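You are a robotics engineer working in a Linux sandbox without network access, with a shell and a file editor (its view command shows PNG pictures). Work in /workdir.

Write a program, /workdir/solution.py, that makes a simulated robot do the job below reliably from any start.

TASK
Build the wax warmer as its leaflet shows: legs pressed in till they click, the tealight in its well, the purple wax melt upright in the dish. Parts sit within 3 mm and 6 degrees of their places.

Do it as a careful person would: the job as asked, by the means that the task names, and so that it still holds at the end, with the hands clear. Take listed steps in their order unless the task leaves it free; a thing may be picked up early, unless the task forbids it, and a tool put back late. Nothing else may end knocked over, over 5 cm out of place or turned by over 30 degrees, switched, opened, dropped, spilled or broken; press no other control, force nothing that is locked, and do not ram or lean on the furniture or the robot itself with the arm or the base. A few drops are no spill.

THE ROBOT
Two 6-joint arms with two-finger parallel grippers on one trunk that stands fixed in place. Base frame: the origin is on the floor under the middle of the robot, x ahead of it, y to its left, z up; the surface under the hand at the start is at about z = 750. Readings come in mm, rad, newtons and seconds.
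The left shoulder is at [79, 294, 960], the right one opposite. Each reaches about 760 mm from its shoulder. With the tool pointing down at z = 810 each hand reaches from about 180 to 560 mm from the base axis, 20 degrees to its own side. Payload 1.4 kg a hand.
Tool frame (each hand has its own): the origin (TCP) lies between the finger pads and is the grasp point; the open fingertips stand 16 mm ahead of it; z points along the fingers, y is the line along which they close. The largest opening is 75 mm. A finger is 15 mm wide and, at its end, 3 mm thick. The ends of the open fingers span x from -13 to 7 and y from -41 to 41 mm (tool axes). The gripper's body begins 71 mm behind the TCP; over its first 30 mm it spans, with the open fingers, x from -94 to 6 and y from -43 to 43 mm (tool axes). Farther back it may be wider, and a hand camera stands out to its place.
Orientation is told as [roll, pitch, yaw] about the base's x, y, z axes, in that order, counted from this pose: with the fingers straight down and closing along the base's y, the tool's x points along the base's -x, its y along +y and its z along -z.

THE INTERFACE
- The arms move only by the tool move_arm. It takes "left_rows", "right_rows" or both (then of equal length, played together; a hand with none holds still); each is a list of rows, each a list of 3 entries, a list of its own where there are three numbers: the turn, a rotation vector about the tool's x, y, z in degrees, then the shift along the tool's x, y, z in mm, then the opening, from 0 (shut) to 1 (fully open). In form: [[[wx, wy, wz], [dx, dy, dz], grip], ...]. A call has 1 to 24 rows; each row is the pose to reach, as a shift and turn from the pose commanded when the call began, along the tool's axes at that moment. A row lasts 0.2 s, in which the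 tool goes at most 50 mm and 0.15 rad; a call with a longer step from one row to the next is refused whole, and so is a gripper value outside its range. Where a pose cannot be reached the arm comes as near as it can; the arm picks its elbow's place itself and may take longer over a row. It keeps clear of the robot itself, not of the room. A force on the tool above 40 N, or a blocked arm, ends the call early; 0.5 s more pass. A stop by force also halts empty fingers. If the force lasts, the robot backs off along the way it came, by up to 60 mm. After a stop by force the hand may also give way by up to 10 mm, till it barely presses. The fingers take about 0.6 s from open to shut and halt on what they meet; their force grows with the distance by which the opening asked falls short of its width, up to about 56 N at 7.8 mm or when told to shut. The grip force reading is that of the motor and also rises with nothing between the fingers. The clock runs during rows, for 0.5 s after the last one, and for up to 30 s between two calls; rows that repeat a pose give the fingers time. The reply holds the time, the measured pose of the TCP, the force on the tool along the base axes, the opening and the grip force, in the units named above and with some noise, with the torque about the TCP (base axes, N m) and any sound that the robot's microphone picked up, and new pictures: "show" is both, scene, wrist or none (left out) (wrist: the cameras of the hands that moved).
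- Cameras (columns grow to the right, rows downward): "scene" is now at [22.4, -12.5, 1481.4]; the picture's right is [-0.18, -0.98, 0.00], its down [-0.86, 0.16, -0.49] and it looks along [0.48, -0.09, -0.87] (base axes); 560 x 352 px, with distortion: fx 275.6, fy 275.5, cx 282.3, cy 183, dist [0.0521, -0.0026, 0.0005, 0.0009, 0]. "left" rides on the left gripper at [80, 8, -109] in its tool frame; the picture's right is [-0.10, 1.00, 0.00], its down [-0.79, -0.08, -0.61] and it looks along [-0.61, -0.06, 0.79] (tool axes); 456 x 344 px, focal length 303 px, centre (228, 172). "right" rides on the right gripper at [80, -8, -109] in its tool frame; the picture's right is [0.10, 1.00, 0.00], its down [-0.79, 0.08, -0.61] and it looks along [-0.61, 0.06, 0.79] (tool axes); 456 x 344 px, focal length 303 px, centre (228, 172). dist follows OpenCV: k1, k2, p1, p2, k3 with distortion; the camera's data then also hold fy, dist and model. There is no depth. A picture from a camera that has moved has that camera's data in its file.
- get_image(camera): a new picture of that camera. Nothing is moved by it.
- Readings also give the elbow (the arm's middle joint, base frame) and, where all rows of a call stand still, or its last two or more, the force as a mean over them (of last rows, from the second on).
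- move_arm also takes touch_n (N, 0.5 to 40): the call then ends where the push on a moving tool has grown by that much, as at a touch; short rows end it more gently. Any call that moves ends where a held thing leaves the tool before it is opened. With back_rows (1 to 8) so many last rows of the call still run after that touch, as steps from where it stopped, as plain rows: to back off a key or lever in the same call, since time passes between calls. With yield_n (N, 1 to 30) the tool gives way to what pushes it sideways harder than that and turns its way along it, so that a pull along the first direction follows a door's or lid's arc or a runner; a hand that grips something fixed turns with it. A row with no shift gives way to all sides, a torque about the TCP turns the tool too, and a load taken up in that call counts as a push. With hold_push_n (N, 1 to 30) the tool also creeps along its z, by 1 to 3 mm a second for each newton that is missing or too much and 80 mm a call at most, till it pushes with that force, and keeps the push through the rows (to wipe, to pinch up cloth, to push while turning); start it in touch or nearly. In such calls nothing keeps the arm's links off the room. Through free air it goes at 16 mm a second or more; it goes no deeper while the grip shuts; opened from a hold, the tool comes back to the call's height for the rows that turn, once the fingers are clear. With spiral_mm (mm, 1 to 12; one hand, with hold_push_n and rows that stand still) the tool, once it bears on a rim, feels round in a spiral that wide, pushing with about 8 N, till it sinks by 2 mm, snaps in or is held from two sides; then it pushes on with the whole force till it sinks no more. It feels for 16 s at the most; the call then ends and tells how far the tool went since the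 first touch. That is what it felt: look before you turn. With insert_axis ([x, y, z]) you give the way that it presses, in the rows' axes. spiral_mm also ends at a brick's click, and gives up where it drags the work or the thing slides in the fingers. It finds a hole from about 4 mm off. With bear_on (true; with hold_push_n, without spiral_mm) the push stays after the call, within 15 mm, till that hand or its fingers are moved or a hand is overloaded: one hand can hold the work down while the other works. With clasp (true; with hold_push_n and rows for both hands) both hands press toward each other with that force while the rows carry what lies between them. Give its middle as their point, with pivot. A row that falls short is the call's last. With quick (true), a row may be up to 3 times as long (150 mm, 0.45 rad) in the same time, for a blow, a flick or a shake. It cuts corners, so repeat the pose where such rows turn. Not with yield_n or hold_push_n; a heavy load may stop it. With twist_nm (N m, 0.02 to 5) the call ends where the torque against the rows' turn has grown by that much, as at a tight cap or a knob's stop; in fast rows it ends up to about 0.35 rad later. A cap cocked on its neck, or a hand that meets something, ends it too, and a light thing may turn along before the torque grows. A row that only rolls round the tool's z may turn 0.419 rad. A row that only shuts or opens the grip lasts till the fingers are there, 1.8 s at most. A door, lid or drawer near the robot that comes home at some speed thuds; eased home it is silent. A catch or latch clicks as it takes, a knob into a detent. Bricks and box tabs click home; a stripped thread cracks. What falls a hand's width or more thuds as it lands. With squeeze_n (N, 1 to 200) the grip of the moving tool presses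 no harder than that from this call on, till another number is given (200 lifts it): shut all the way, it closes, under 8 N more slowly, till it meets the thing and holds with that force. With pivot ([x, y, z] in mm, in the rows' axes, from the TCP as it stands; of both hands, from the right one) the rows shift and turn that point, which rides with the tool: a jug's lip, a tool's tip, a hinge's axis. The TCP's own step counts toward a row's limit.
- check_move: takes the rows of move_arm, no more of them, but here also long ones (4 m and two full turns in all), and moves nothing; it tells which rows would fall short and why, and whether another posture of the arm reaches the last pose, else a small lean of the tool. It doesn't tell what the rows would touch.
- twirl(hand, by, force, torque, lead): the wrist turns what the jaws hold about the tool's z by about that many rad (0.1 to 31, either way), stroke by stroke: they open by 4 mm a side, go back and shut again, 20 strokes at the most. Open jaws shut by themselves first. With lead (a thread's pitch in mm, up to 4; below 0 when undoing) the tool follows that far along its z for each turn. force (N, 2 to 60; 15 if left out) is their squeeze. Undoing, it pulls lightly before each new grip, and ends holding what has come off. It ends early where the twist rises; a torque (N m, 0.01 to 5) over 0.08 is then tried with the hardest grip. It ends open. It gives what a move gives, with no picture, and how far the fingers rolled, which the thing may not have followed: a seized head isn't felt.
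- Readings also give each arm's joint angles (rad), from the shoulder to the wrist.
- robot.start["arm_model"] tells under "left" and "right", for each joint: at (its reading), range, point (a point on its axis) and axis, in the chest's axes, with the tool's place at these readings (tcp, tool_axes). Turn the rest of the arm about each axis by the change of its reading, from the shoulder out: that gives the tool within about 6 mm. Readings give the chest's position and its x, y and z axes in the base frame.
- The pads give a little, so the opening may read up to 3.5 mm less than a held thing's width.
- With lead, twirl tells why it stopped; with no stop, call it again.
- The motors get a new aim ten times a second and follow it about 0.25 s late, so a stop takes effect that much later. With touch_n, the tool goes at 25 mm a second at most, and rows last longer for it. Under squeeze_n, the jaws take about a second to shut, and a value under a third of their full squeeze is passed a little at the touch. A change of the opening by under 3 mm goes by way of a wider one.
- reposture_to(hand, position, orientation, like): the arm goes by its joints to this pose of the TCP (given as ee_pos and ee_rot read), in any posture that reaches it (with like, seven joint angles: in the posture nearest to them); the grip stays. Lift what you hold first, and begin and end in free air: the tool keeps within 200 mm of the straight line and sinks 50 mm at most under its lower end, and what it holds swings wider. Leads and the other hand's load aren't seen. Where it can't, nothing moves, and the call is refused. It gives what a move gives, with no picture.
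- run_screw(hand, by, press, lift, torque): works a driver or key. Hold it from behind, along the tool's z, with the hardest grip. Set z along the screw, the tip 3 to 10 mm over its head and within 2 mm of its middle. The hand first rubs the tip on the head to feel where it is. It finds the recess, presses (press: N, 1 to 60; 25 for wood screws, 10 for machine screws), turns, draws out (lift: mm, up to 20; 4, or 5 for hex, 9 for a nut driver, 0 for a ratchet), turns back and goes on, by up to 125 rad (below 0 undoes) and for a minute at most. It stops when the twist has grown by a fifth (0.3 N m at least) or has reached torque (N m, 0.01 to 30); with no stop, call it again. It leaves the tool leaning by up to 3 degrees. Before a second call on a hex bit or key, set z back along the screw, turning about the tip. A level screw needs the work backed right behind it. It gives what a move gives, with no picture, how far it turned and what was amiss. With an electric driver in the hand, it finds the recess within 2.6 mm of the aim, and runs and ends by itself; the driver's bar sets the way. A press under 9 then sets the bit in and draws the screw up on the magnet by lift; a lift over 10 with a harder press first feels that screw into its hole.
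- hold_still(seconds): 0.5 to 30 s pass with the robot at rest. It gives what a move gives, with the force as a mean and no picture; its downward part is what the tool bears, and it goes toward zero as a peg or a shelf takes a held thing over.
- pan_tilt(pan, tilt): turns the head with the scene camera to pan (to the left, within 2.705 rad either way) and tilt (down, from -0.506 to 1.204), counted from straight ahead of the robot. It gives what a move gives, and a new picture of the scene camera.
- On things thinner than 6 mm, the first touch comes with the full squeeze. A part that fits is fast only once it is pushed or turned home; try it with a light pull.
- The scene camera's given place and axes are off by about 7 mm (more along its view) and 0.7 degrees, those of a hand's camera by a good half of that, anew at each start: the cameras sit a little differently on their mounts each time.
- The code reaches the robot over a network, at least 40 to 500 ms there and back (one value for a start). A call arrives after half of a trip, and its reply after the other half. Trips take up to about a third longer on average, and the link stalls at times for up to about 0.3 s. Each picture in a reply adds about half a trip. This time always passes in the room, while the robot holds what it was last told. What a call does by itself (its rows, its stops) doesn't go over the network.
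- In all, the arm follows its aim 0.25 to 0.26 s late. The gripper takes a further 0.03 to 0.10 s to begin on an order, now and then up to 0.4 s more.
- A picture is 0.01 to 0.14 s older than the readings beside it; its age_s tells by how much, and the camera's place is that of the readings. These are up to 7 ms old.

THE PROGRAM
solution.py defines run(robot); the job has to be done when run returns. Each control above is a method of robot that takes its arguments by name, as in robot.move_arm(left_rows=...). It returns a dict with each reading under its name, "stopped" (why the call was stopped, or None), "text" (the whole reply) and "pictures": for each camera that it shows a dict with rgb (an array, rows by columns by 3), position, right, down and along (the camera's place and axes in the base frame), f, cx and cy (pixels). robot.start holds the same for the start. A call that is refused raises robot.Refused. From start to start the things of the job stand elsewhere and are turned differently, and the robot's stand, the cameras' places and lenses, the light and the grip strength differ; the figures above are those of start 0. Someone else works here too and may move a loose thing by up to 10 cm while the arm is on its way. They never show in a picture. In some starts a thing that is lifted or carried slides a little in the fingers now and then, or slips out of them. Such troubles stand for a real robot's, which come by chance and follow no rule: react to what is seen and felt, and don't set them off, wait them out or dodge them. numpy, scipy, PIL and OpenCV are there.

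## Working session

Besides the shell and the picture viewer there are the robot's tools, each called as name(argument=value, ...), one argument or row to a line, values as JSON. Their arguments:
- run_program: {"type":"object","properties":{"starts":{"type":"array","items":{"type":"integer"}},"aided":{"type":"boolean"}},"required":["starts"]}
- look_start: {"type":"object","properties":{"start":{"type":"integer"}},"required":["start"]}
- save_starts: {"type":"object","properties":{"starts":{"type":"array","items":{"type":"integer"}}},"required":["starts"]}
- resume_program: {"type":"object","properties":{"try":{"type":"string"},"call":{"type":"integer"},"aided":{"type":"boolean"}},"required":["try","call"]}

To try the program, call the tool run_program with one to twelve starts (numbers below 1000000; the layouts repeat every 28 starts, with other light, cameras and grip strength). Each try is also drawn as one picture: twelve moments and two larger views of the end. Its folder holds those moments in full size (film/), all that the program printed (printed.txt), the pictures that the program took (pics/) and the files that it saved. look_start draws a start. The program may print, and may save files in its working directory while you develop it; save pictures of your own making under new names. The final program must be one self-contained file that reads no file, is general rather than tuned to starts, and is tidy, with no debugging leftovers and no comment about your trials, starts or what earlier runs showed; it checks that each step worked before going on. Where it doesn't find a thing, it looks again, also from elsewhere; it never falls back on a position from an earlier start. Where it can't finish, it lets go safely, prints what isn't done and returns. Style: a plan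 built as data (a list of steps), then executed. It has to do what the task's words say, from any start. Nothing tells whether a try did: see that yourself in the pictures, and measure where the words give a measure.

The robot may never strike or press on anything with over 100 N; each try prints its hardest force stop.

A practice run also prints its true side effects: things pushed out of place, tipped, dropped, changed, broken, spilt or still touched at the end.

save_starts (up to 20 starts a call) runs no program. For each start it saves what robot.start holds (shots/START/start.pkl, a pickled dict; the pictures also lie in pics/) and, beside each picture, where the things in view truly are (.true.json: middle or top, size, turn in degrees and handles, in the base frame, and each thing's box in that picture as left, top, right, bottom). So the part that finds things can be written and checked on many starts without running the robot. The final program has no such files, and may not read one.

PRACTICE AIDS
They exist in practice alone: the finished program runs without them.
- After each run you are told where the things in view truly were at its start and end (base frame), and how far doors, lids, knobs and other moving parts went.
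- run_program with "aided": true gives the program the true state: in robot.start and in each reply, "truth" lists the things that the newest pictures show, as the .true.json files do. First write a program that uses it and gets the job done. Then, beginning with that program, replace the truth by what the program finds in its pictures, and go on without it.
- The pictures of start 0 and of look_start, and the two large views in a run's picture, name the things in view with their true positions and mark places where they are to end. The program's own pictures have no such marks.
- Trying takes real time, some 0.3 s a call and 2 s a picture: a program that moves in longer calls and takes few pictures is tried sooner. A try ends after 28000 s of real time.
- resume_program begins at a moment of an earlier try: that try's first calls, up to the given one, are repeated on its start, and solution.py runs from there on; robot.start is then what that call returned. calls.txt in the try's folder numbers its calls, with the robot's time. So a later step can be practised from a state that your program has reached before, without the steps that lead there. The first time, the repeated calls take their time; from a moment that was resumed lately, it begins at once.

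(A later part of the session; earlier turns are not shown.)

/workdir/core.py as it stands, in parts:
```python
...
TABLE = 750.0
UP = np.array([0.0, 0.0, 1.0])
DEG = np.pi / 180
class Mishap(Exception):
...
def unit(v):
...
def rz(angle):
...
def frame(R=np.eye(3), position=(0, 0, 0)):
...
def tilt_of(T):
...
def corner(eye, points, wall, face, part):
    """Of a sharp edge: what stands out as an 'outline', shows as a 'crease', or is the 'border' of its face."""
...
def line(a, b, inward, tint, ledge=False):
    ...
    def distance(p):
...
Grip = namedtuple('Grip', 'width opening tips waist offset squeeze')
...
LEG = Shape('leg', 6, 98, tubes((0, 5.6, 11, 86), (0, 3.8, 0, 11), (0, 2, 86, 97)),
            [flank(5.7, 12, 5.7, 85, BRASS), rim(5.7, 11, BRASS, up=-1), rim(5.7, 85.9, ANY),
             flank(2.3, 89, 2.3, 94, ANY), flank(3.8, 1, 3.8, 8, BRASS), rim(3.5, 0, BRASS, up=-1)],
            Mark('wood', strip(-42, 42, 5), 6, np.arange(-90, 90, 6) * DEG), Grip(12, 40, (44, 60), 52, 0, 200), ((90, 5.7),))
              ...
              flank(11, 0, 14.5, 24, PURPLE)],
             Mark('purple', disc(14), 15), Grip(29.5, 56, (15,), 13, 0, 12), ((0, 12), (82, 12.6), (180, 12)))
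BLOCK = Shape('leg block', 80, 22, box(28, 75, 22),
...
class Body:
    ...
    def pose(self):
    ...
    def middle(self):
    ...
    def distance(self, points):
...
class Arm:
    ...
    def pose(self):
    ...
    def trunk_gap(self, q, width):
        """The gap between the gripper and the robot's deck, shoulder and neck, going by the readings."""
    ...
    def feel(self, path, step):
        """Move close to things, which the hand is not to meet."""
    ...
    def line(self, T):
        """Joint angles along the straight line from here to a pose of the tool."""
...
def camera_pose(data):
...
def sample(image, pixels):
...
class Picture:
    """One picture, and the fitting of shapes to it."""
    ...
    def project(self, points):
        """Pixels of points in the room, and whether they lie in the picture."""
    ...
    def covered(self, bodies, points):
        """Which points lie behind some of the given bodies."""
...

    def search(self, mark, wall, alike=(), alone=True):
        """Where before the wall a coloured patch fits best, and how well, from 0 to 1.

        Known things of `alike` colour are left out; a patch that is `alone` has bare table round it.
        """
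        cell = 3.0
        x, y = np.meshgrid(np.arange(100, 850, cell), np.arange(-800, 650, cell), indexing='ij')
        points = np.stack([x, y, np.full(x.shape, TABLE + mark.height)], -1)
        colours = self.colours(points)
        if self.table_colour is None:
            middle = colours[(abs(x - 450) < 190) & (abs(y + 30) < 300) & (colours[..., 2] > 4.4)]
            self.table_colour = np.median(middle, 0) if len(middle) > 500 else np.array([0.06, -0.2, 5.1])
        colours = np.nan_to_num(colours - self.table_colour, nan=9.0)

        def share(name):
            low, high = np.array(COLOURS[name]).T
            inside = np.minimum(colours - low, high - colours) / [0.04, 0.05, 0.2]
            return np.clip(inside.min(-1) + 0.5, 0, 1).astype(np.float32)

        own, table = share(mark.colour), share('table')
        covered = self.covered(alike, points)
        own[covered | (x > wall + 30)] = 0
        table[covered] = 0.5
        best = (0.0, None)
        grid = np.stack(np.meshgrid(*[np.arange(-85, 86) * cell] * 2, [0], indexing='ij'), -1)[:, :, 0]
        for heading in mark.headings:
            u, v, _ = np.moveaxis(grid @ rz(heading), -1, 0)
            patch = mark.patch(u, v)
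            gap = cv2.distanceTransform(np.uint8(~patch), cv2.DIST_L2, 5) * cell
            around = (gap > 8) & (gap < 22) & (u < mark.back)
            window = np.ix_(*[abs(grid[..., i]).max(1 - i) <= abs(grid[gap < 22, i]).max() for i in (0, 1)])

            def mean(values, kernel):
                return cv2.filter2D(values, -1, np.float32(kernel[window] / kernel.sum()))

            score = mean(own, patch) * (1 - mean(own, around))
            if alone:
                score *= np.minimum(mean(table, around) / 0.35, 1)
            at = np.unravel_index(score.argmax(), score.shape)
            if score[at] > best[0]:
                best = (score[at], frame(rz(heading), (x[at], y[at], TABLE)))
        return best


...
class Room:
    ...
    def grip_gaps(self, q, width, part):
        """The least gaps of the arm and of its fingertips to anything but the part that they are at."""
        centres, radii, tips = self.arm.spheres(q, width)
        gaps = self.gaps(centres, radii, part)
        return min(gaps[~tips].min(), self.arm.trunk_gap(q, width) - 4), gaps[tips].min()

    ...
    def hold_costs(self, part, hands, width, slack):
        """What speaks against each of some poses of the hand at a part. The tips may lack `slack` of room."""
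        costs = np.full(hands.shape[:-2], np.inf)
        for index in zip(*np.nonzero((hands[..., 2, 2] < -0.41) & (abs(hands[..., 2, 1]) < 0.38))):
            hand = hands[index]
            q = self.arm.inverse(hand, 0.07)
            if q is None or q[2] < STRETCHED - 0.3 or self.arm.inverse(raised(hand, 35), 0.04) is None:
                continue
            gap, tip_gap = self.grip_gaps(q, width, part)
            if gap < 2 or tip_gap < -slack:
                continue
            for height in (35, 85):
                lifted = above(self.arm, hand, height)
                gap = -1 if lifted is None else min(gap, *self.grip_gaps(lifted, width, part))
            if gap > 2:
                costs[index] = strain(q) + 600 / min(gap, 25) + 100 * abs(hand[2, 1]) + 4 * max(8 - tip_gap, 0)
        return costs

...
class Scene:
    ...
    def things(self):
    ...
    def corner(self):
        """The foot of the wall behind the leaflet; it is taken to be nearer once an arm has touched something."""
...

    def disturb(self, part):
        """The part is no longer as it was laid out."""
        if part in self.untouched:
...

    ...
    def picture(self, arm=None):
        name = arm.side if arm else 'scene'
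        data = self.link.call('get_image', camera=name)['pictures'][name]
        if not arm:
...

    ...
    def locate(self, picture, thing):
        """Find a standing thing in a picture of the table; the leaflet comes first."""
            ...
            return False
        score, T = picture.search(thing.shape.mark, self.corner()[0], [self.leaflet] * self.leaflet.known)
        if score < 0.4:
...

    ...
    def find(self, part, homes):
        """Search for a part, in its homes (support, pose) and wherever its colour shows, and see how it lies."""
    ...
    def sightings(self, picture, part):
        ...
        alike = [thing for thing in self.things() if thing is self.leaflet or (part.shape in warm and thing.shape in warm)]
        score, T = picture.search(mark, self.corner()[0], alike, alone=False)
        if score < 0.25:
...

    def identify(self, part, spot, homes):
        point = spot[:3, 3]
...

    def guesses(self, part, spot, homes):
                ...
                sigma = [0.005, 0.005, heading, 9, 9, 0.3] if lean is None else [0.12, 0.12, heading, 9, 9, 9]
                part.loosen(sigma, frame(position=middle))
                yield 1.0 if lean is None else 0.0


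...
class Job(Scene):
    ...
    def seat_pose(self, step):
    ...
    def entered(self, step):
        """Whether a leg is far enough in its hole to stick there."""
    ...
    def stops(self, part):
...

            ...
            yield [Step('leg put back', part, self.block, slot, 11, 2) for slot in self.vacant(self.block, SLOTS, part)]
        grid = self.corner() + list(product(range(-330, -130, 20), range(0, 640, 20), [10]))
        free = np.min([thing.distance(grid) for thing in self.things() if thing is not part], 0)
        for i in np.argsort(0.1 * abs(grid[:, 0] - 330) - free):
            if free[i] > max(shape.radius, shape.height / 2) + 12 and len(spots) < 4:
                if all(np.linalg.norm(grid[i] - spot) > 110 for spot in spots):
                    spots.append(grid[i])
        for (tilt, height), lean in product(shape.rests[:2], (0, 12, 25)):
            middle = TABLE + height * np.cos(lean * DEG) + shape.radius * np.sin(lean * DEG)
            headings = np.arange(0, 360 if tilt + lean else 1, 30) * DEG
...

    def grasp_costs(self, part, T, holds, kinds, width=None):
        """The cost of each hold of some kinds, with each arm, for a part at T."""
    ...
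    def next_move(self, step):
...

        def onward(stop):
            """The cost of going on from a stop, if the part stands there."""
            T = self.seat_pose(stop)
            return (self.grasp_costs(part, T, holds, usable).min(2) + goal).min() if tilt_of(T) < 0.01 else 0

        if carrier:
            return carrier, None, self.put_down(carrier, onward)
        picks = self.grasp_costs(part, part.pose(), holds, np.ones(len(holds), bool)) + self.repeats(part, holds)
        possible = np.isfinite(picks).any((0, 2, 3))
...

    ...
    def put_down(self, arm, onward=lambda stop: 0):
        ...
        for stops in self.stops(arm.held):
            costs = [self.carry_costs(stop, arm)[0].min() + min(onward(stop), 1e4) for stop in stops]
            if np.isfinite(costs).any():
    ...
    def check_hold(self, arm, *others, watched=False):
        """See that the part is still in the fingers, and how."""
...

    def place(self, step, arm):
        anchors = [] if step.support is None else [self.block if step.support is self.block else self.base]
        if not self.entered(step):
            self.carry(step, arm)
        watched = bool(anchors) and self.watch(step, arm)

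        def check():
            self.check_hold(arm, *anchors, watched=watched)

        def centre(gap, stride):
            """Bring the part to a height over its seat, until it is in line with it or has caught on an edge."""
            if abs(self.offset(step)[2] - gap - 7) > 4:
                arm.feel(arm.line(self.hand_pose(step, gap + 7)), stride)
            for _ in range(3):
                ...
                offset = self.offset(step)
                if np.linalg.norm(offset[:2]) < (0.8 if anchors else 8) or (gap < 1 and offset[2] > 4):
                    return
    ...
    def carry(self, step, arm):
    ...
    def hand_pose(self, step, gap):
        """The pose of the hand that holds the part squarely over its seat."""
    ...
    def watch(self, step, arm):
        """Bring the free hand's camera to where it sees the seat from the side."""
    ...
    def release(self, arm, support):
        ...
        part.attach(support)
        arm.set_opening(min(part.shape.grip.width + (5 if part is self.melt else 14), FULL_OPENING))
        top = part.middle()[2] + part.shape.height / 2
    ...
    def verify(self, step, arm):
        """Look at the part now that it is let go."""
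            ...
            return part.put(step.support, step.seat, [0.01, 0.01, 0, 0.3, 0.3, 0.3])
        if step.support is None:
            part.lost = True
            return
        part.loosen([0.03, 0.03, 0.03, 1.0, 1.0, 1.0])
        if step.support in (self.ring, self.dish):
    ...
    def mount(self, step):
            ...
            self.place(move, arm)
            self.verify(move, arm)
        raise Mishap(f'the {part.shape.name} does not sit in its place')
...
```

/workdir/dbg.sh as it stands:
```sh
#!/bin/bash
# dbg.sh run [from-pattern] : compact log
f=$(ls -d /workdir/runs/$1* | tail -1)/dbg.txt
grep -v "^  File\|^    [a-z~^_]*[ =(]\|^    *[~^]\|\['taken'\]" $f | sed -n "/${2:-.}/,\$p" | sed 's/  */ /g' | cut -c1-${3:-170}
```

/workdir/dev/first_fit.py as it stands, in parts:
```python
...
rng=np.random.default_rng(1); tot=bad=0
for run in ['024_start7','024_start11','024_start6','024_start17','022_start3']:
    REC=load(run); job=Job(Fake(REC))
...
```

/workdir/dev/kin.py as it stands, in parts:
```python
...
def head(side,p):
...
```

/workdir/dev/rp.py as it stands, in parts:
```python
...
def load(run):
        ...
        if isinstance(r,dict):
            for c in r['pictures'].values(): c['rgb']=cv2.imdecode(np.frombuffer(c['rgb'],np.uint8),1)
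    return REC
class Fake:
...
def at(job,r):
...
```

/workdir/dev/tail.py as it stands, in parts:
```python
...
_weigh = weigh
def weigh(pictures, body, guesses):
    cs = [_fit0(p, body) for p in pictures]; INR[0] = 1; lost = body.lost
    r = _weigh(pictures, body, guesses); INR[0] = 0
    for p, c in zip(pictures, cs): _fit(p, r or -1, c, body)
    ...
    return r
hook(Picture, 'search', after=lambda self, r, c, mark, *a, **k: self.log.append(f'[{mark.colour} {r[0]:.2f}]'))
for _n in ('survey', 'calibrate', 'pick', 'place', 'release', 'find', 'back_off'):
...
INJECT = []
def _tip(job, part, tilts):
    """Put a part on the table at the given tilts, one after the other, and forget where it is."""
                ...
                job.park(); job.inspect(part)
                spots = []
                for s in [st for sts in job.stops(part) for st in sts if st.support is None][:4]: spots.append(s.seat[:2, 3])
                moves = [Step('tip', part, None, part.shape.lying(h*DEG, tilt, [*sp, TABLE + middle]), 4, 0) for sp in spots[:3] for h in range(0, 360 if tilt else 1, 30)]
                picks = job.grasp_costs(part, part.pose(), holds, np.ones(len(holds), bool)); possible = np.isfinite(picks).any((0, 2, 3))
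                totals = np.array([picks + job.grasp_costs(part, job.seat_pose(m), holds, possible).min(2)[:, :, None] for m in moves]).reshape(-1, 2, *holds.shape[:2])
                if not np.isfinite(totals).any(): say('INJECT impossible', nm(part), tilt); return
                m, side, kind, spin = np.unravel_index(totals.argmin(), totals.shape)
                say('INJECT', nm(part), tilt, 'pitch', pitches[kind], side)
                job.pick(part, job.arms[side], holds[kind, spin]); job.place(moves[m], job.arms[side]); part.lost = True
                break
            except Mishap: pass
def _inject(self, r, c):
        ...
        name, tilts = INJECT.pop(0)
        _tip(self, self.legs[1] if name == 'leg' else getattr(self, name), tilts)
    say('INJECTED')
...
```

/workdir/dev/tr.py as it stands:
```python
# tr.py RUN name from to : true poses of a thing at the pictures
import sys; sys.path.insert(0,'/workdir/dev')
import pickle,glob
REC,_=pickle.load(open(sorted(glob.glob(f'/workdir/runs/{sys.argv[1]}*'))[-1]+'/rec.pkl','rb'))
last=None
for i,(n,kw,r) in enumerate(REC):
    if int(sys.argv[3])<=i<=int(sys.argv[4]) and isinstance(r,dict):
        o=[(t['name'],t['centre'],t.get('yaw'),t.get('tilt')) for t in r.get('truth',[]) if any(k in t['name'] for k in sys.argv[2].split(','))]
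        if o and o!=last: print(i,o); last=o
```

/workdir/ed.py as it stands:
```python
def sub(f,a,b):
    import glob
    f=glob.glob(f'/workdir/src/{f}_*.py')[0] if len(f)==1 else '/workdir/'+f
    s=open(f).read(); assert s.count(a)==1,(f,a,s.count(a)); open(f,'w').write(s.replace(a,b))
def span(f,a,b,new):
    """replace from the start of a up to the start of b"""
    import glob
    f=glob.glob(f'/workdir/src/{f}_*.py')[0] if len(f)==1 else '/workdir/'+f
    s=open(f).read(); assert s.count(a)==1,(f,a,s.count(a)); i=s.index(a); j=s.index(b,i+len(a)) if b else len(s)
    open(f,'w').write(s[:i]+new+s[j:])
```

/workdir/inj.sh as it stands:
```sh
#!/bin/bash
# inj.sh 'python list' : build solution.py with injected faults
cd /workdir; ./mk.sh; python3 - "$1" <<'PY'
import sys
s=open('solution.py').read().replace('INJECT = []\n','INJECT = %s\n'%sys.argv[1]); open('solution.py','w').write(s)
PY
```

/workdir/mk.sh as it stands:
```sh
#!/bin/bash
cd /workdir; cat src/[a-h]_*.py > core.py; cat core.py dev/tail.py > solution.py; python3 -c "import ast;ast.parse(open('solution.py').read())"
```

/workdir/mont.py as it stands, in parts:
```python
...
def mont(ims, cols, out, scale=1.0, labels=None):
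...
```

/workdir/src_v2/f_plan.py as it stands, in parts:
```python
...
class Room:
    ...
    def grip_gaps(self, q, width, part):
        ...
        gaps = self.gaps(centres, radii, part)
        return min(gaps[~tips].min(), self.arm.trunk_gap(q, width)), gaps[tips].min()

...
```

```bash
cd /workdir; ./dbg.sh 027_start0 . 150 | grep "INJECT\|GRASP\|MISHAP\|WEIGH\|identify\|Error" ; echo; ./dbg.sh 027_start9 . 150 | grep "INJECT\|GRASP\|MISHAP\|WEIGH\|identify\|Error\|\[wood" | head -30
```

```text
INJECT melt 65 pitch -35 0
identify at [322. 313. 765.] 0
 WEIGH melt merit 5.8 middle [321.4 314.2 763. ] tilt 82 dir 0 on None cpu 27
INJECT melt 145 pitch -100 0
MISHAP the left arm was stopped in row 7 (left hand): the held thing left the tool; the commanded pose is now the measured one
identify at [298. 295. 765.] 0
 WEIGH melt merit 7.7 middle [298.7 295.3 763.4] tilt 179 dir 6 on None cpu 35
INJECT melt 145 pitch 180 0
INJECT ring 0 pitch -15 0
MISHAP the ring does not go into its place
identify at [ 313. -125. 768.] 0
 WEIGH ring merit 8.4 middle [ 318.2 -126.2 754.1] tilt 0 dir 109 on None cpu 90
INJECT ring 0 pitch -5 1
MISHAP the right hand met something
INJECT ring 0 pitch -5 1
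MISHAP the right hand met something
INJECT ring 0 pitch -5 1
MISHAP the right hand met something
INJECT leg 70 pitch -55 0
INJECTED
GRASP tealight in its well left pitch 30 h 24 head -40 q [0.8 0.6 1.9 0.1 1.6 0.1] to [548. 7. 766.3] cpu 156
identify at [280. 295. 756.] 0
 WEIGH leg merit 8.2 middle [278.4 292.2 755.8] tilt 90 dir 1 on None cpu 165
GRASP first leg pressed in left pitch 65 h 72 head 1 q [0. 0.8 1.8 1. 1.6 0. ] to [571.7 -26.5 760.4] cpu 166
GRASP second leg pressed in left pitch 30 h 61 head -18 q [0.3 0.6 1.7 0.3 1.6 0. ] to [565.1 44.2 760.3] cpu 176
GRASP third leg pressed in left pitch 25 h 61 head -8 q [ 0.1 0.6 1.6 0.4 1.6 -0. ] to [506.9 3. 760.3] cpu 188
GRASP ring on the legs left pitch 30 h 18 head -87 q [ 0.9 0.9 1.5 0.4 1.3 -0.6] to [547.8 6.8 846.3] cpu 199
GRASP dish in the ring right pitch 35 h 33 head -10 q [-0.2 0.2 2.7 -0.3 1.5 -0. ] to [548.4 6.3 840.2] cpu 212
identify at [ 310. -131. 765.] 0
 WEIGH melt merit 5.9 middle [ 314. -132.1 762.2] tilt 180 dir -172 on None cpu 229
GRASP melt put down left pitch -135 h 6 head -60 q [ 1. 0.7 2. -0.3 1.6 -0. ] to [332. 309.9 766.3] cpu 245
MISHAP the left arm was stopped in row 22 (left hand): the held thing left the tool; the commanded pose is now the measured one
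identify at [280. 310. 765.] 0
 WEIGH melt merit 7.9 middle [274.8 308.9 762.7] tilt 82 dir -161 on None cpu 253
GRASP melt put down left pitch -90 h 13 head 19 q [-0.1 0.4 2.3 0.6 1.5 0.2] to [333.5 315.8 760.9] cpu 270
identify at [319. 316. 765.] 0
 WEIGH melt merit 7.8 middle [323.2 317.3 762.6] tilt 82 dir 180 on None cpu 277
GRASP melt put down left pitch -70 h 16 head 0 q [-0.1 0.3 2.4 0.2 1.6 -0.1] to [325.9 313.1 756.3] cpu 290
MISHAP the melt does not go into its place
GRASP held melt put down [326. 313.1 756.3]
MISHAP the melt does not go into its place
GRASP held melt put down [326. 313.1 756.3]
MISHAP the melt does not go into its place
MISHAP the left arm was stopped in row 13 (left hand): the held thing left the tool; the commanded pose is now the measured one
identify at [511. 304. 765.] 0
 WEIGH melt merit 5.2 middle [511.7 299.9 762.5] tilt 82 dir 94 on None cpu 327
GRASP melt put down left pitch 75 h 16 head 93 q [-0.2 0.8 1.6 0.6 1.4 1.5] to [ 319.1 -119.9 756.3] cpu 341
MISHAP the left arm was stopped in row 13 (left hand): the held thing left the tool; the commanded pose is now the measured one
identify at [ 325. -128. 765.] 0
 WEIGH melt merit 5.9 middle [ 325.9 -127.4 762.1] tilt 180 dir 151 on None cpu 351
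GRASP melt put down left pitch -135 h 6 head -40 q [ 1.1 0.7 1.9 -0.2 1.8 0.3] to [331.8 309.8 766.3] cpu 368
identify at [328. 313. 765.] 0
 WEIGH melt merit 7.3 middle [329.1 312.5 762.7] tilt 82 dir 149 on None cpu 376
GRASP melt put down left pitch -60 h 30 head -33 q [-0. 0.1 2.7 -0.1 1.5 -0.6] to [320.2 313.5 753.1] cpu 390
identify at [322. 319. 765.] 0
 WEIGH melt merit 6.2 middle [320.8 315.1 761.9] tilt 0 dir -17 on None cpu 401
GRASP melt in the dish left pitch 35 h 32 head 40 q [ 0.1 0.1 2.7 -0.1 2. 0.7] to [548.3 6.7 845.4] cpu 404

 pic #5 s [white 0.66] leafl(29 93 d14.0) [green 1.00] base(30 100 d2.2) base(71 100 d0.6) [wood 0.85] leg b(10 100 d2.4) [black 0.80] ring(41 100 d1.
INJECT melt 65 pitch -45 1
identify at [ 370. -311. 765.] 0
 WEIGH melt merit 6.4 middle [ 373.2 -310.4 763.9] tilt 83 dir 61 on None cpu 25
INJECT melt 145 pitch -120 1
INJECT ring 0 pitch -20 1
MISHAP the right arm was stopped in row 13 (right hand): the held thing left the tool; the commanded pose is now the measured one
identify at [ 355. -299. 768.] 0
 WEIGH ring merit 9.4 middle [ 358.5 -303.1 753.9] tilt 0 dir -93 on None cpu 58
INJECT ring 0 pitch -20 1
MISHAP the right hand met something
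INJECT ring 0 pitch -20 1
MISHAP the right hand met something
INJECT ring 0 pitch -20 1
MISHAP the right hand met something
INJECT leg 70 pitch -60 1
INJECTED
GRASP tealight in its well right pitch 25 h 24 head 30 q [ 0.6 0.3 2.4 -0. 1.6 0.1] to [ 473.8 -215.4 766.6] cpu 112
 pic #315 s [wood 0.75]
identify at [ 598.5 -124.3 761. ] -5
 WEIGH leg merit -1.0 middle [324.7 102.3 772.7] tilt 70 dir -30 on None cpu 122
identify at [ 493.1 -250.9 760.6] -32
 WEIGH leg merit 0.0 middle [324.7 102.4 772.8] tilt 70 dir -30 on None cpu 125
identify at [ 301. -443. 756.] -90
 WEIGH leg merit -1.4 middle [324.4 102.5 772.9] tilt 70 dir -30 on None cpu 128
 pic #350 s [wood 0.84]
identify at [ 274. -713. 756.] -6
 WEIGH leg merit 1.7 middle [ 265.7 -727.8 755.8] tilt 90 dir 2 on None cpu 132
 pic #356 s [wood 0.94]
identify at [235. 238. 756.] 0
```

```bash
cd /workdir; ./dbg.sh 027_start0 "INJECT ring 0 pitch -5" 130 | sed -n 6,16p; echo ...;  ./dbg.sh 027_start0 "GRASP melt put down left pitch -70" 130 | sed -n '/^place/,$p' | head -26; echo ...; for k in "pitch -135 h 6 head -60" "left pitch 75"; do ./dbg.sh 027_start0 "$k" 130 | sed -n '1,/MISHAP/p' | tail -12; done;  ./dbg.sh 027_start0 "left pitch -90 h 13" 130 | sed -n '/^place/,/identify/p' | head -24
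```

```text
 = off [-0.6 -0.2 0.1] tilt 0.3 yaw 32.8
 #296 r n4 p [ 332.4 -155.1 799. ] F [0 0 2] w 48.1 
 pic #298 r ring(129 87 d0.7)
 = off [-0.5 -0.2 0.1] tilt 0.3 yaw 32.8
 #299 r n3 p [ 333.6 -157. 790.1] F [1 1 4] w 48.1 
 #300 r n4 p [ 333.7 -157.1 789.4] F [ 0 -1 9] w 48.1 lag [ -1 19 14 -28 3 -1]
 #301 r n4 p [ 333.9 -156.7 789.3] F [ 0 -1 8] w 48.1 lag [ -1 24 19 -40 4 0]
 #302 r n3 p [ 333.4 -156.4 789.3] F [ 0 -1 9] w 48.0 lag [ -1 30 23 -41 6 -1]
 pic #304 r ring(131 72 d0.5)
 = off [-0.6 -0.3 0.1] tilt 0.3 yaw 32.8
 #305 r n6 p [ 333.6 -156.4 787.7] F [ 0 -2 25] w 48.1 lag [ 4 85 43 -105 17 2]
...
place cpu 292
 #876 l n5 p [318.4 315.2 805.5] F [ 0 0 -1] w 27.4 
 #877 l n14 p [323.6 312.4 822.8] F [0 0 0] w 27.4 
 pic #879 l melt(75 95 d0.4)
 = off [ 1.9 -0.9 43.4] tilt 5.1 in hand [-13.4 0.2 13.3] 70.8
 #880 l n4 p [323.4 312.3 805.8] F [-1 0 0] w 27.4 
 pic #882 l melt(76 89 d0.1)
 = off [-0.1 -1.1 25.9] tilt 0.1 in hand [-13.3 0.3 13.2] 70.8
 #883 l n2 p [323.9 312.6 792.8] F [-1 0 0] w 27.4 
 #884 l n3 p [324. 315.4 787.2] F [-3 1 1] w 27.4 
 #885 l n4 p [323. 314.7 786.9] F [-2 1 0] w 27.4 
 #886 l n4 p [324.2 313.6 787.6] F [ 0 0 -1] w 27.4 
 #887 l n4 p [324.5 314.1 786.5] F [1 0 0] w 27.4 
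 pic #889 l melt(76 91 d0.3)
 = off [1. 0.2 6.8] tilt 0.5 in hand [-13.4 0.3 13. ] 71.0
 #890 l n4 p [322.4 314.1 787. ] F [0 0 3] w 27.4 lag [ -7 29 -14 -20 -9 4]
 #891 l n4 p [322.1 314.2 786.5] F [-1 -1 6] w 27.4 lag [-10 38 -17 -39 -12 9]
 #892 l n4 p [321.9 313.8 786.5] F [-3 0 6] w 27.4 lag [-11 39 -18 -51 -11 8]
 #893 l n4 p [322. 313.6 786.5] F [-3 -1 5] w 27.4 lag [-12 38 -18 -52 -9 6]
 pic #895 l melt(76 95 d0.2)
 = off [-1.8 -0.2 7.2] tilt 0.6 in hand [-13.3 0.4 12.8] 71.1
 #896 l n3 p [320.7 314.1 788.9] F [ 0 -1 -1] w 27.4 
 #897 l n4 p [329.4 314.4 783. ] F [-1 -1 2] w 27.4 
 #898 l n5 p [323.6 313.9 785.9] F [-1 0 0] w 27.4 
 pic #900 l melt(76 91 d0.2)
 = off [0.2 0. 6.8] tilt 0.2 in hand [-13.2 0.4 12.6] 71.2
...
 pic #777 l melt(39 97 d3.3)
 #778 l n2 p [ 312.3 -125.5 801.7] F [-1 0 1] w 45.7 
 pic #780 l melt(43 93 d3.3)
 #781 l n3 p [ 308.4 -124.1 788.9] F [ 0 1 -1] w 45.7 
 pic #783 l melt(43 100 d1.3)
 #784 l n5 p [ 307.2 -123.3 770.1] F [0 0 1] w 45.7 
 pic #786 l melt(43 91 d0.2)
 #787 l n2 p [ 306.4 -121.5 768.4] F [-1 1 0] w 27.2 
place cpu 246
 #788 l n5 p [ 306.1 -121.5 801. ] F [ 0 0 -1] w 27.2 
 #789 l n24 p [339.2 286.3 857.9] F [ 2 -1 0] w 7.0 stopped in row 22 (left hand): the held thing left the tool; the commanded pos
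MISHAP the left arm was stopped in row 22 (left hand): the held thing left the tool; the commanded pose is now the measured one
 #1112 l n5 p [503.7 305. 789.4] F [ 0 -1 2] w 46.2 
 pic #1114 l melt(53 74 d0.4)
 = off [185. -24.8 4.7] tilt 68.5
 #1115 l n5 p [502. 304.9 768.4] F [0 0 0] w 46.2 
 pic #1117 l melt(60 70 d0.7)
 = off [184.9 -24.8 4.7] tilt 68.5
 #1118 l n2 p [502.4 304.5 767.5] F [-1 -1 1] w 28.8 
place cpu 343
 #1119 l n5 p [504.8 304.6 800.9] F [0 1 1] w 28.8 
 #1120 l n24 p [383.7 -52.2 934.7] F [1 0 0] w 28.3 
 #1121 l n14 p [ 313.5 -123.1 852. ] F [ 1 -3 -1] w 11.3 stopped in row 13 (left hand): the held thing left the tool; the commande
MISHAP the left arm was stopped in row 13 (left hand): the held thing left the tool; the commanded pose is now the measured one
place cpu 271
 #823 l n5 p [272. 308.2 805.5] F [0 0 0] w 27.2 
 #824 l n5 p [315.7 314.6 816. ] F [0 0 0] w 27.2 
 pic #826 l melt(76 82 d1.6)
 = off [-0.8 -0.6 42.7] tilt 2.9 in hand [-14.5 0.3 10. ] 87.4
 #827 l n3 p [315.1 315.1 796.3] F [2 0 0] w 27.2 
 pic #829 l melt(76 80 d0.2)
 = off [-1.5 -0.1 23.7] tilt 0.9 in hand [-14.5 0.4 10.2] 87.0
 #830 l n2 p [315.9 315.6 787.3] F [1 0 0] w 27.2 
 #831 l n2 p [315. 316.2 778.9] F [ 0 -1 0] w 27.2 
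 #832 l n4 p [317.5 315.2 779.6] F [0 0 0] w 27.2 
 #833 l n4 p [313.3 315.5 779.3] F [ 1 0 -1] w 27.2 
 #834 l n5 p [316.6 315.8 779.6] F [-1 -1 1] w 27.2 
 pic #836 l melt(76 87 d0.9)
 = off [1.2 0.3 6.4] tilt 3.7 in hand [-14.6 0.3 11.1] 82.9
 #837 l n6 p [314. 316.6 772.6] F [-1 0 0] w 27.2 
 #838 l n4 p [316.7 315.4 772.9] F [0 0 0] w 27.2 
 #839 l n4 p [313.5 315.4 772.1] F [0 0 0] w 27.2 
 #840 l n4 p [314.7 316.8 773.3] F [ 0 -2 0] w 27.2 
 pic #842 l melt(69 85 d0.3)
 = off [0.1 0.8 1. ] tilt 0.2 in hand [-14.8 0.4 11.4] 82.9
release cpu 272
 #843 l n2 p [314.3 316.6 772.8] F [0 0 0] w 34.4 
 #844 l n5 p [317.1 316.6 788.6] F [0 0 0] w 34.4 
```

```bash
cd /workdir; cat > /tmp/f.py <<'EOF'
import sys; sys.path.insert(0,'/workdir/dev')
from rp import *
from mont import mont
ims=[]
for run,idx in (('027_start9',315),('026_start17',None),('026_start12',None),('024_start6',None)):
    REC=load(run); job=Job(Fake(REC))
    i=[i for i,(n,kw,r) in enumerate(REC) if n=='get_image' and kw['camera']=='scene'][0]
    data=REC[i][2]['pictures']['scene']; job.head.local=camera_pose(data); at(job,REC[i-1][2])
    p=Picture(data,job.head,job.arms); job.locate(p,job.leaflet); c=job.corner(); print(run,c)
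    if idx: data=REC[idx][2]['pictures']['scene']; job.head.local=camera_pose(data); p=Picture(data,job.head,job.arms)
    x,y=np.meshgrid(np.arange(50,-550,-1.6),np.arange(900,-400,-1.6),indexing='ij')
    im=np.uint8(np.clip(sample(p.image,p.project(np.stack([x+c[0],y+c[1],0*x+TABLE],-1))[0]),0,255))[...,::-1].copy()
    for X in (0,-100,-200,-300,-400,-500): cv2.line(im,(0,int((50-X)/1.6)),(30,int((50-X)/1.6)),(0,255,255)); cv2.putText(im,str(X),(32,int((50-X)/1.6)+4),0,0.4,(0,255,255))
    for Y in range(-300,900,100): cv2.putText(im,'|'+str(Y),(int((900-Y)/1.6),330),0,0.4,(0,255,255))
    ims.append(im)
mont(ims,2,'v/a.png')
EOF
python3 /tmp/f.py
```

```text
027_start9 [ 684.97 -498.85  750.  ]
026_start17 [ 598.99 -395.12  750.  ]
026_start12 [ 750.32 -443.59  750.  ]
024_start6 [ 535.52 -313.22  750.  ]
```

View /workdir/v/a.png

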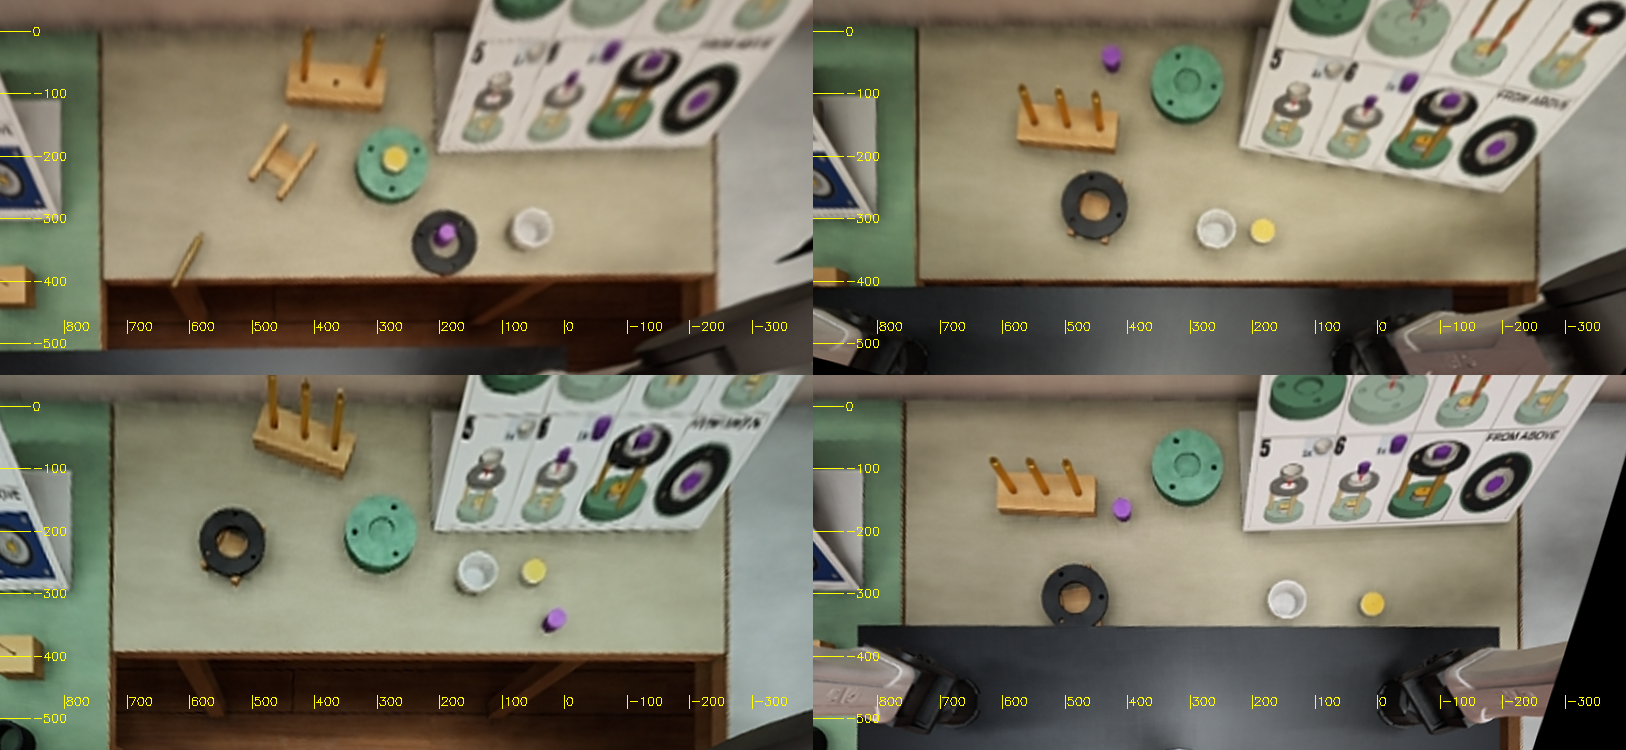

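```bash
cd /workdir; cat > /tmp/e3.py <<'EOF'
import sys; sys.path.insert(0,'/workdir')
from ed import *
span('e','    def search(self, mark, wall','        cell = 3.0','''    def search(self, mark, area, alike=(), alone=True):
        """The few places in an area where a coloured patch fits best, each with how well, from 0 to 1.

        Known things of `alike` colour are left out; a patch that is `alone` has bare table round it.
        """
''')
sub('e',"""        covered = self.covered(alike, points)
        own[covered | (x > wall + 30)] = 0
        table[covered] = 0.5
        best = (0.0, None)
""","""        covered = self.covered(alike, points)
        own[covered | ((points < area[0]) | (points > area[1]))[..., :2].any(-1)] = 0
        table[covered] = 0.5
        scores = []
""")
span('e',"            score = mean(own, patch) * (1","\n\ndef weigh",'''            bare = np.minimum(mean(table, around) / 0.35, 1) if alone else 1
            scores.append(mean(own, patch) * (1 - mean(own, around)) * bare)
        scores, places = np.array(scores), []
        for _ in range(3):
            heading, *at = np.unravel_index(scores.argmax(), scores.shape)
            place = np.r_[points[tuple(at)][:2], TABLE]
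            places.append((scores.max(), frame(rz(mark.headings[heading]), place)))
            scores[:, np.hypot(x - place[0], y - place[1]) < 50] = 0
        return places
''')
sub('g',"""    def disturb(self, part):""",'''    def table(self, beyond=30):
        """The corners of the table inside its wooden border, with a strip beyond the wall for what stands tall."""
        if not self.leaflet.known:
            return np.array([[0, -1000, 0], [1000, 1000, 0]])
        return self.corner() + [[-378, -230, 0], [beyond, 715, 0]]

    def disturb(self, part):''')
sub('g',"picture.search(thing.shape.mark, self.corner()[0], [self.leaflet] * self.leaflet.known)","picture.search(thing.shape.mark, self.table(), [self.leaflet] * self.leaflet.known)[0]")
span('g',"        score, T = picture.search(mark, self.corner()[0], alike, alone=False)","    def identify",'''        spots = []
        for score, T in picture.search(mark, self.table(120), alike, alone=False):
            point = T[:3, 3] + mark.height * UP
            ray = point + np.arange(160, -1, -2)[:, None] * unit(picture.camera.pose()[:3, 3] - point)
            met = np.min([thing.distance(ray) for thing in self.things() if thing.shape is not LEG], 0) < 5
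            point = ray[met.argmax()] if met.any() else point
            if score > 0.25 and point[0] < self.corner()[0] + 10:
                spots.append(frame(T[:3, :3], point))
        return spots

''')
sub('b',"Grip(29.5, 56, (15,), 13, 0, 12)","Grip(29.5, 56, (15,), 21, 0, 12)")
sub('f',"if gap < 2 or tip_gap < -slack:","if gap < 6 or tip_gap < -slack:")
sub('f',"self.arm.trunk_gap(q, width) - 4), gaps","self.arm.trunk_gap(q, width)), gaps")
span('h',"        grid = self.corner() + list(","        for (tilt, height), lean",'''        grid = self.corner() + list(product(range(-330, -130, 20), range(0, 640, 20), [10]))
        free = np.min([thing.distance(grid) for thing in self.things() if thing is not part], 0)
        merits = np.minimum(free, 110) - 0.1 * np.linalg.norm(grid - part.middle(), axis=1) - 0.15 * abs(grid[:, 0] - 380)
        for i in np.argsort(-merits):
            if free[i] > max(shape.radius, shape.height / 2) + 12 and len(spots) < 4:
                if all(np.linalg.norm(grid[i] - spot) > 110 for spot in spots):
                    spots.append(grid[i])
''')
span('h',"        def onward(stop):","        if carrier:\n            return carrier, None, self.put_down",'''        def onward(stop):
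            """The cost of the way to a stop, and of going on from there unless the part is left to tip."""
            T, cost = self.seat_pose(stop), 0
            if stop.support or any(abs(tilt * DEG - tilt_of(T)) < 0.01 for tilt, _ in part.shape.rests):
                cost = (self.grasp_costs(part, T, holds, usable).min(2) + goal).min()
            return min(cost, 500) + 0.15 * np.linalg.norm(T[:3, 3] - part.middle())

''')
sub('h',"+ min(onward(stop), 1e4) for","+ onward(stop) for")
span('h',"    def place(self, step, arm):","        def centre(gap",'''    def place(self, step, arm):
        if not self.entered(step):
            self.carry(step, arm)
        if step.support is None:
            arm.feel(arm.line(self.hand_pose(step, 2)), 8.0)
            step.part.lost = True
            return self.release(arm, None)
        watched = self.watch(step, arm)

        def check():
            self.check_hold(arm, self.block if step.support is self.block else self.base, watched=watched)

''')
sub('h',"< (0.8 if anchors else 8) or","< 0.8 or")
sub('h',"(5 if part is self.melt else 14)","(5 if support is self.dish else 14)")
sub('h',"""        if step.support is None:
            part.lost = True
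            return
        part.loosen""","""        part.loosen""")
sub('h',"""            self.verify(move, arm)""","""            if part.known:
                self.verify(move, arm)""")
sub('dev/tail.py',"{r[0]:.2f}]'","{r[0][0]:.2f} {r[1][0]:.2f}]'")
sub('dev/tail.py',"""        _tip(self, self.legs[1] if name == 'leg' else getattr(self, name), tilts)""","""        part = self.legs[1] if name == 'leg' else getattr(self, name)
        _tip(self, part, tilts)
        if INJECT:
            try: self.find(part, [])
            except Mishap: pass""")
EOF
python3 /tmp/e3.py; ./inj.sh "[('dish',[(70,33),(140,30)]),('tealight',[(80,21),(150,17)]),('ring',[(0,4)]),('leg',[(70,23)])]"; sed -n '/def verify/,/def accept/p' core.py
```

```text
    def verify(self, step, arm):
        """Look at the part now that it is let go."""
        part = step.part
        if part in self.mounted:
            return part.put(step.support, step.seat, [0.01, 0.01, 0, 0.3, 0.3, 0.3])
        part.loosen([0.03, 0.03, 0.03, 1.0, 1.0, 1.0])
        if step.support in (self.ring, self.dish):
            step.support.loosen([0, 0, 0, 0.8, 0.8, 0])
        if self.look([arm, self.other(arm)], [part])[1]:
            part.lost = True
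            raise Mishap(f'cannot see the {part.shape.name} where it was put')

    def accept(self, step):
```

run_program(
  starts=[9],
  aided=true,
)

```text
start 9: the program ran to its end; ended at 1972 s after 770 calls; force stops 0; side effects: none; picture: runs/028_start9/film.png
truly, at the start (base frame, mm): warmer base middle [468.0, -224.0, 761.0], turned 87.0 degrees; beeswax tealight middle [329.0, -125.0, 758.0], turned -131.0 degrees; dish ring middle [478.0, -54.0, 768.0], turned -105.0 degrees; warmer dish middle [364.0, -437.0, 763.0], turned -65.0 degrees; wax melt middle [437.0, -321.0, 762.0], turned 167.0 degrees; warmer leg middle [599.0, -86.0, 810.0], turned 85.0 degrees; warmer leg middle [594.0, -136.0, 810.0], turned 85.0 degrees; warmer leg middle [590.0, -186.0, 810.0], turned 85.0 degrees; ring rest middle [478.0, -54.0, 757.0], turned -125.0 degrees; wick pin middle [279.0, 371.0, 807.0], turned 90.0 degrees; pin block middle [280.0, 370.0, 767.0], turned -90.0 degrees; leg block middle [594.0, -136.0, 761.0], turned -95.0 degrees; wax warmer leaflet middle [592.0, -507.0, 883.0], turned -89.0 degrees
truly, at the end (base frame, mm): warmer base middle [468.0, -224.0, 761.0], turned 87.0 degrees; beeswax tealight middle [384.0, 69.0, 769.0], turned 149.0 degrees; dish ring middle [365.0, -140.0, 754.0], turned -123.0 degrees; warmer dish middle [404.0, -449.0, 763.0], turned -15.0 degrees; wax melt middle [437.0, -321.0, 762.0], turned 167.0 degrees; warmer leg middle [598.0, -87.0, 810.0], turned 84.0 degrees; warmer leg middle [594.0, -137.0, 810.0], turned 95.0 degrees; warmer leg middle [588.0, -186.0, 810.0], turned 85.0 degrees; wick pin middle [279.0, 371.0, 807.0], turned 90.0 degrees; pin block middle [280.0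, 370.0, 767.0], turned -90.0 degrees; ball mould leaflet middle [489.0, 510.0, 883.0], turned -90.0 degrees
cannot find the tealight; trying again
cannot find the tealight; trying again
cannot find the tealight; trying again
cannot find the tealight; trying again
cannot find the tealight; trying again
cannot find the tealight; trying again
cannot find the tealight; trying again
giving up: cannot find the tealight
not done: tealight in its well; first leg pressed in; second leg pressed in; third leg pressed in; ring on the legs; dish in the ring; melt in the dish
```

```bash
cd /workdir; ./dbg.sh 028_start9 . 150 | grep "INJECT\|GRASP\|MISHAP\|WEIGH\|identify\|Error\|s \[w[ah]" | head -36; ./dbg.sh 028_start9 "INJECT tealight" 150 | grep "pic" | tail -n +6 | head -5; python3 dev/tr.py 028_start9 "tealight" 0 800 | tail -3
```

```text
 pic #5 s [white 0.66 0.58] leafl(29 93 d14.1) [green 1.00 0.35] base(30 100 d2.2) base(71 100 d0.6) [wood 0.85 0.56] leg b(9 100 d0.9) [black 0.80 0.
INJECT dish 70 pitch -45 1
MISHAP the dish is not where it was
 pic #48 s [white 0.99 0.09]
identify at [ 373. -437. 768.] 0
 WEIGH dish merit 6.9 middle [ 371.9 -433.3 763.1] tilt 0 dir 120 on None cpu 39
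INJECT dish 70 pitch 25 1
 pic #86 s [white 0.99 0.10]
identify at [ 415. -449. 768.] 0
 WEIGH dish merit 5.3 middle [ 411.7 -444.1 763. ] tilt 0 dir 153 on None cpu 67
INJECT impossible dish 140
 pic #99 s [white 0.99 0.10]
identify at [ 415. -449. 768.] 0
INJECT tealight 80 pitch -40 0
 pic #142 s [wax 0.00 0.00]
 pic #144 s [wax 0.00 0.00]
 pic #146 s [wax 0.00 0.00]
 pic #148 s [wax 0.00 0.00]
MISHAP cannot find the tealight
 pic #163 s [wax 0.00 0.00]
 pic #165 s [wax 0.00 0.00]
 pic #167 s [wax 0.00 0.00]
 pic #169 s [wax 0.00 0.00]
MISHAP cannot find the tealight
 pic #184 s [wax 0.00 0.00]
 pic #186 s [wax 0.00 0.00]
 pic #188 s [wax 0.00 0.00]
 pic #190 s [wax 0.00 0.00]
MISHAP cannot find the tealight
 pic #205 s [wax 0.00 0.00]
 pic #207 s [wax 0.00 0.00]
 pic #209 s [wax 0.00 0.00]
 pic #211 s [wax 0.00 0.00]
MISHAP cannot find the tealight
 pic #225 s [wax 0.00 0.00]
 pic #227 s [wax 0.00 0.00]
 pic #133 l teali(89 97 d1.6)
 pic #141 s base(71 100 d0.0) leg b(9 100 d0.0) ring(83 78 d0.0) [purple 0.99 0.00]
 pic #142 s [wax 0.00 0.00]
 pic #144 s [wax 0.00 0.00]
 pic #146 s [wax 0.00 0.00]
311 [('beeswax tealight', [378.0, 71.0, 769.0], 149.0, 90)]
312 [('beeswax tealight', [384.0, 69.0, 768.0], 149.0, 90)]
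313 [('beeswax tealight', [384.0, 69.0, 769.0], 149.0, 90)]
```

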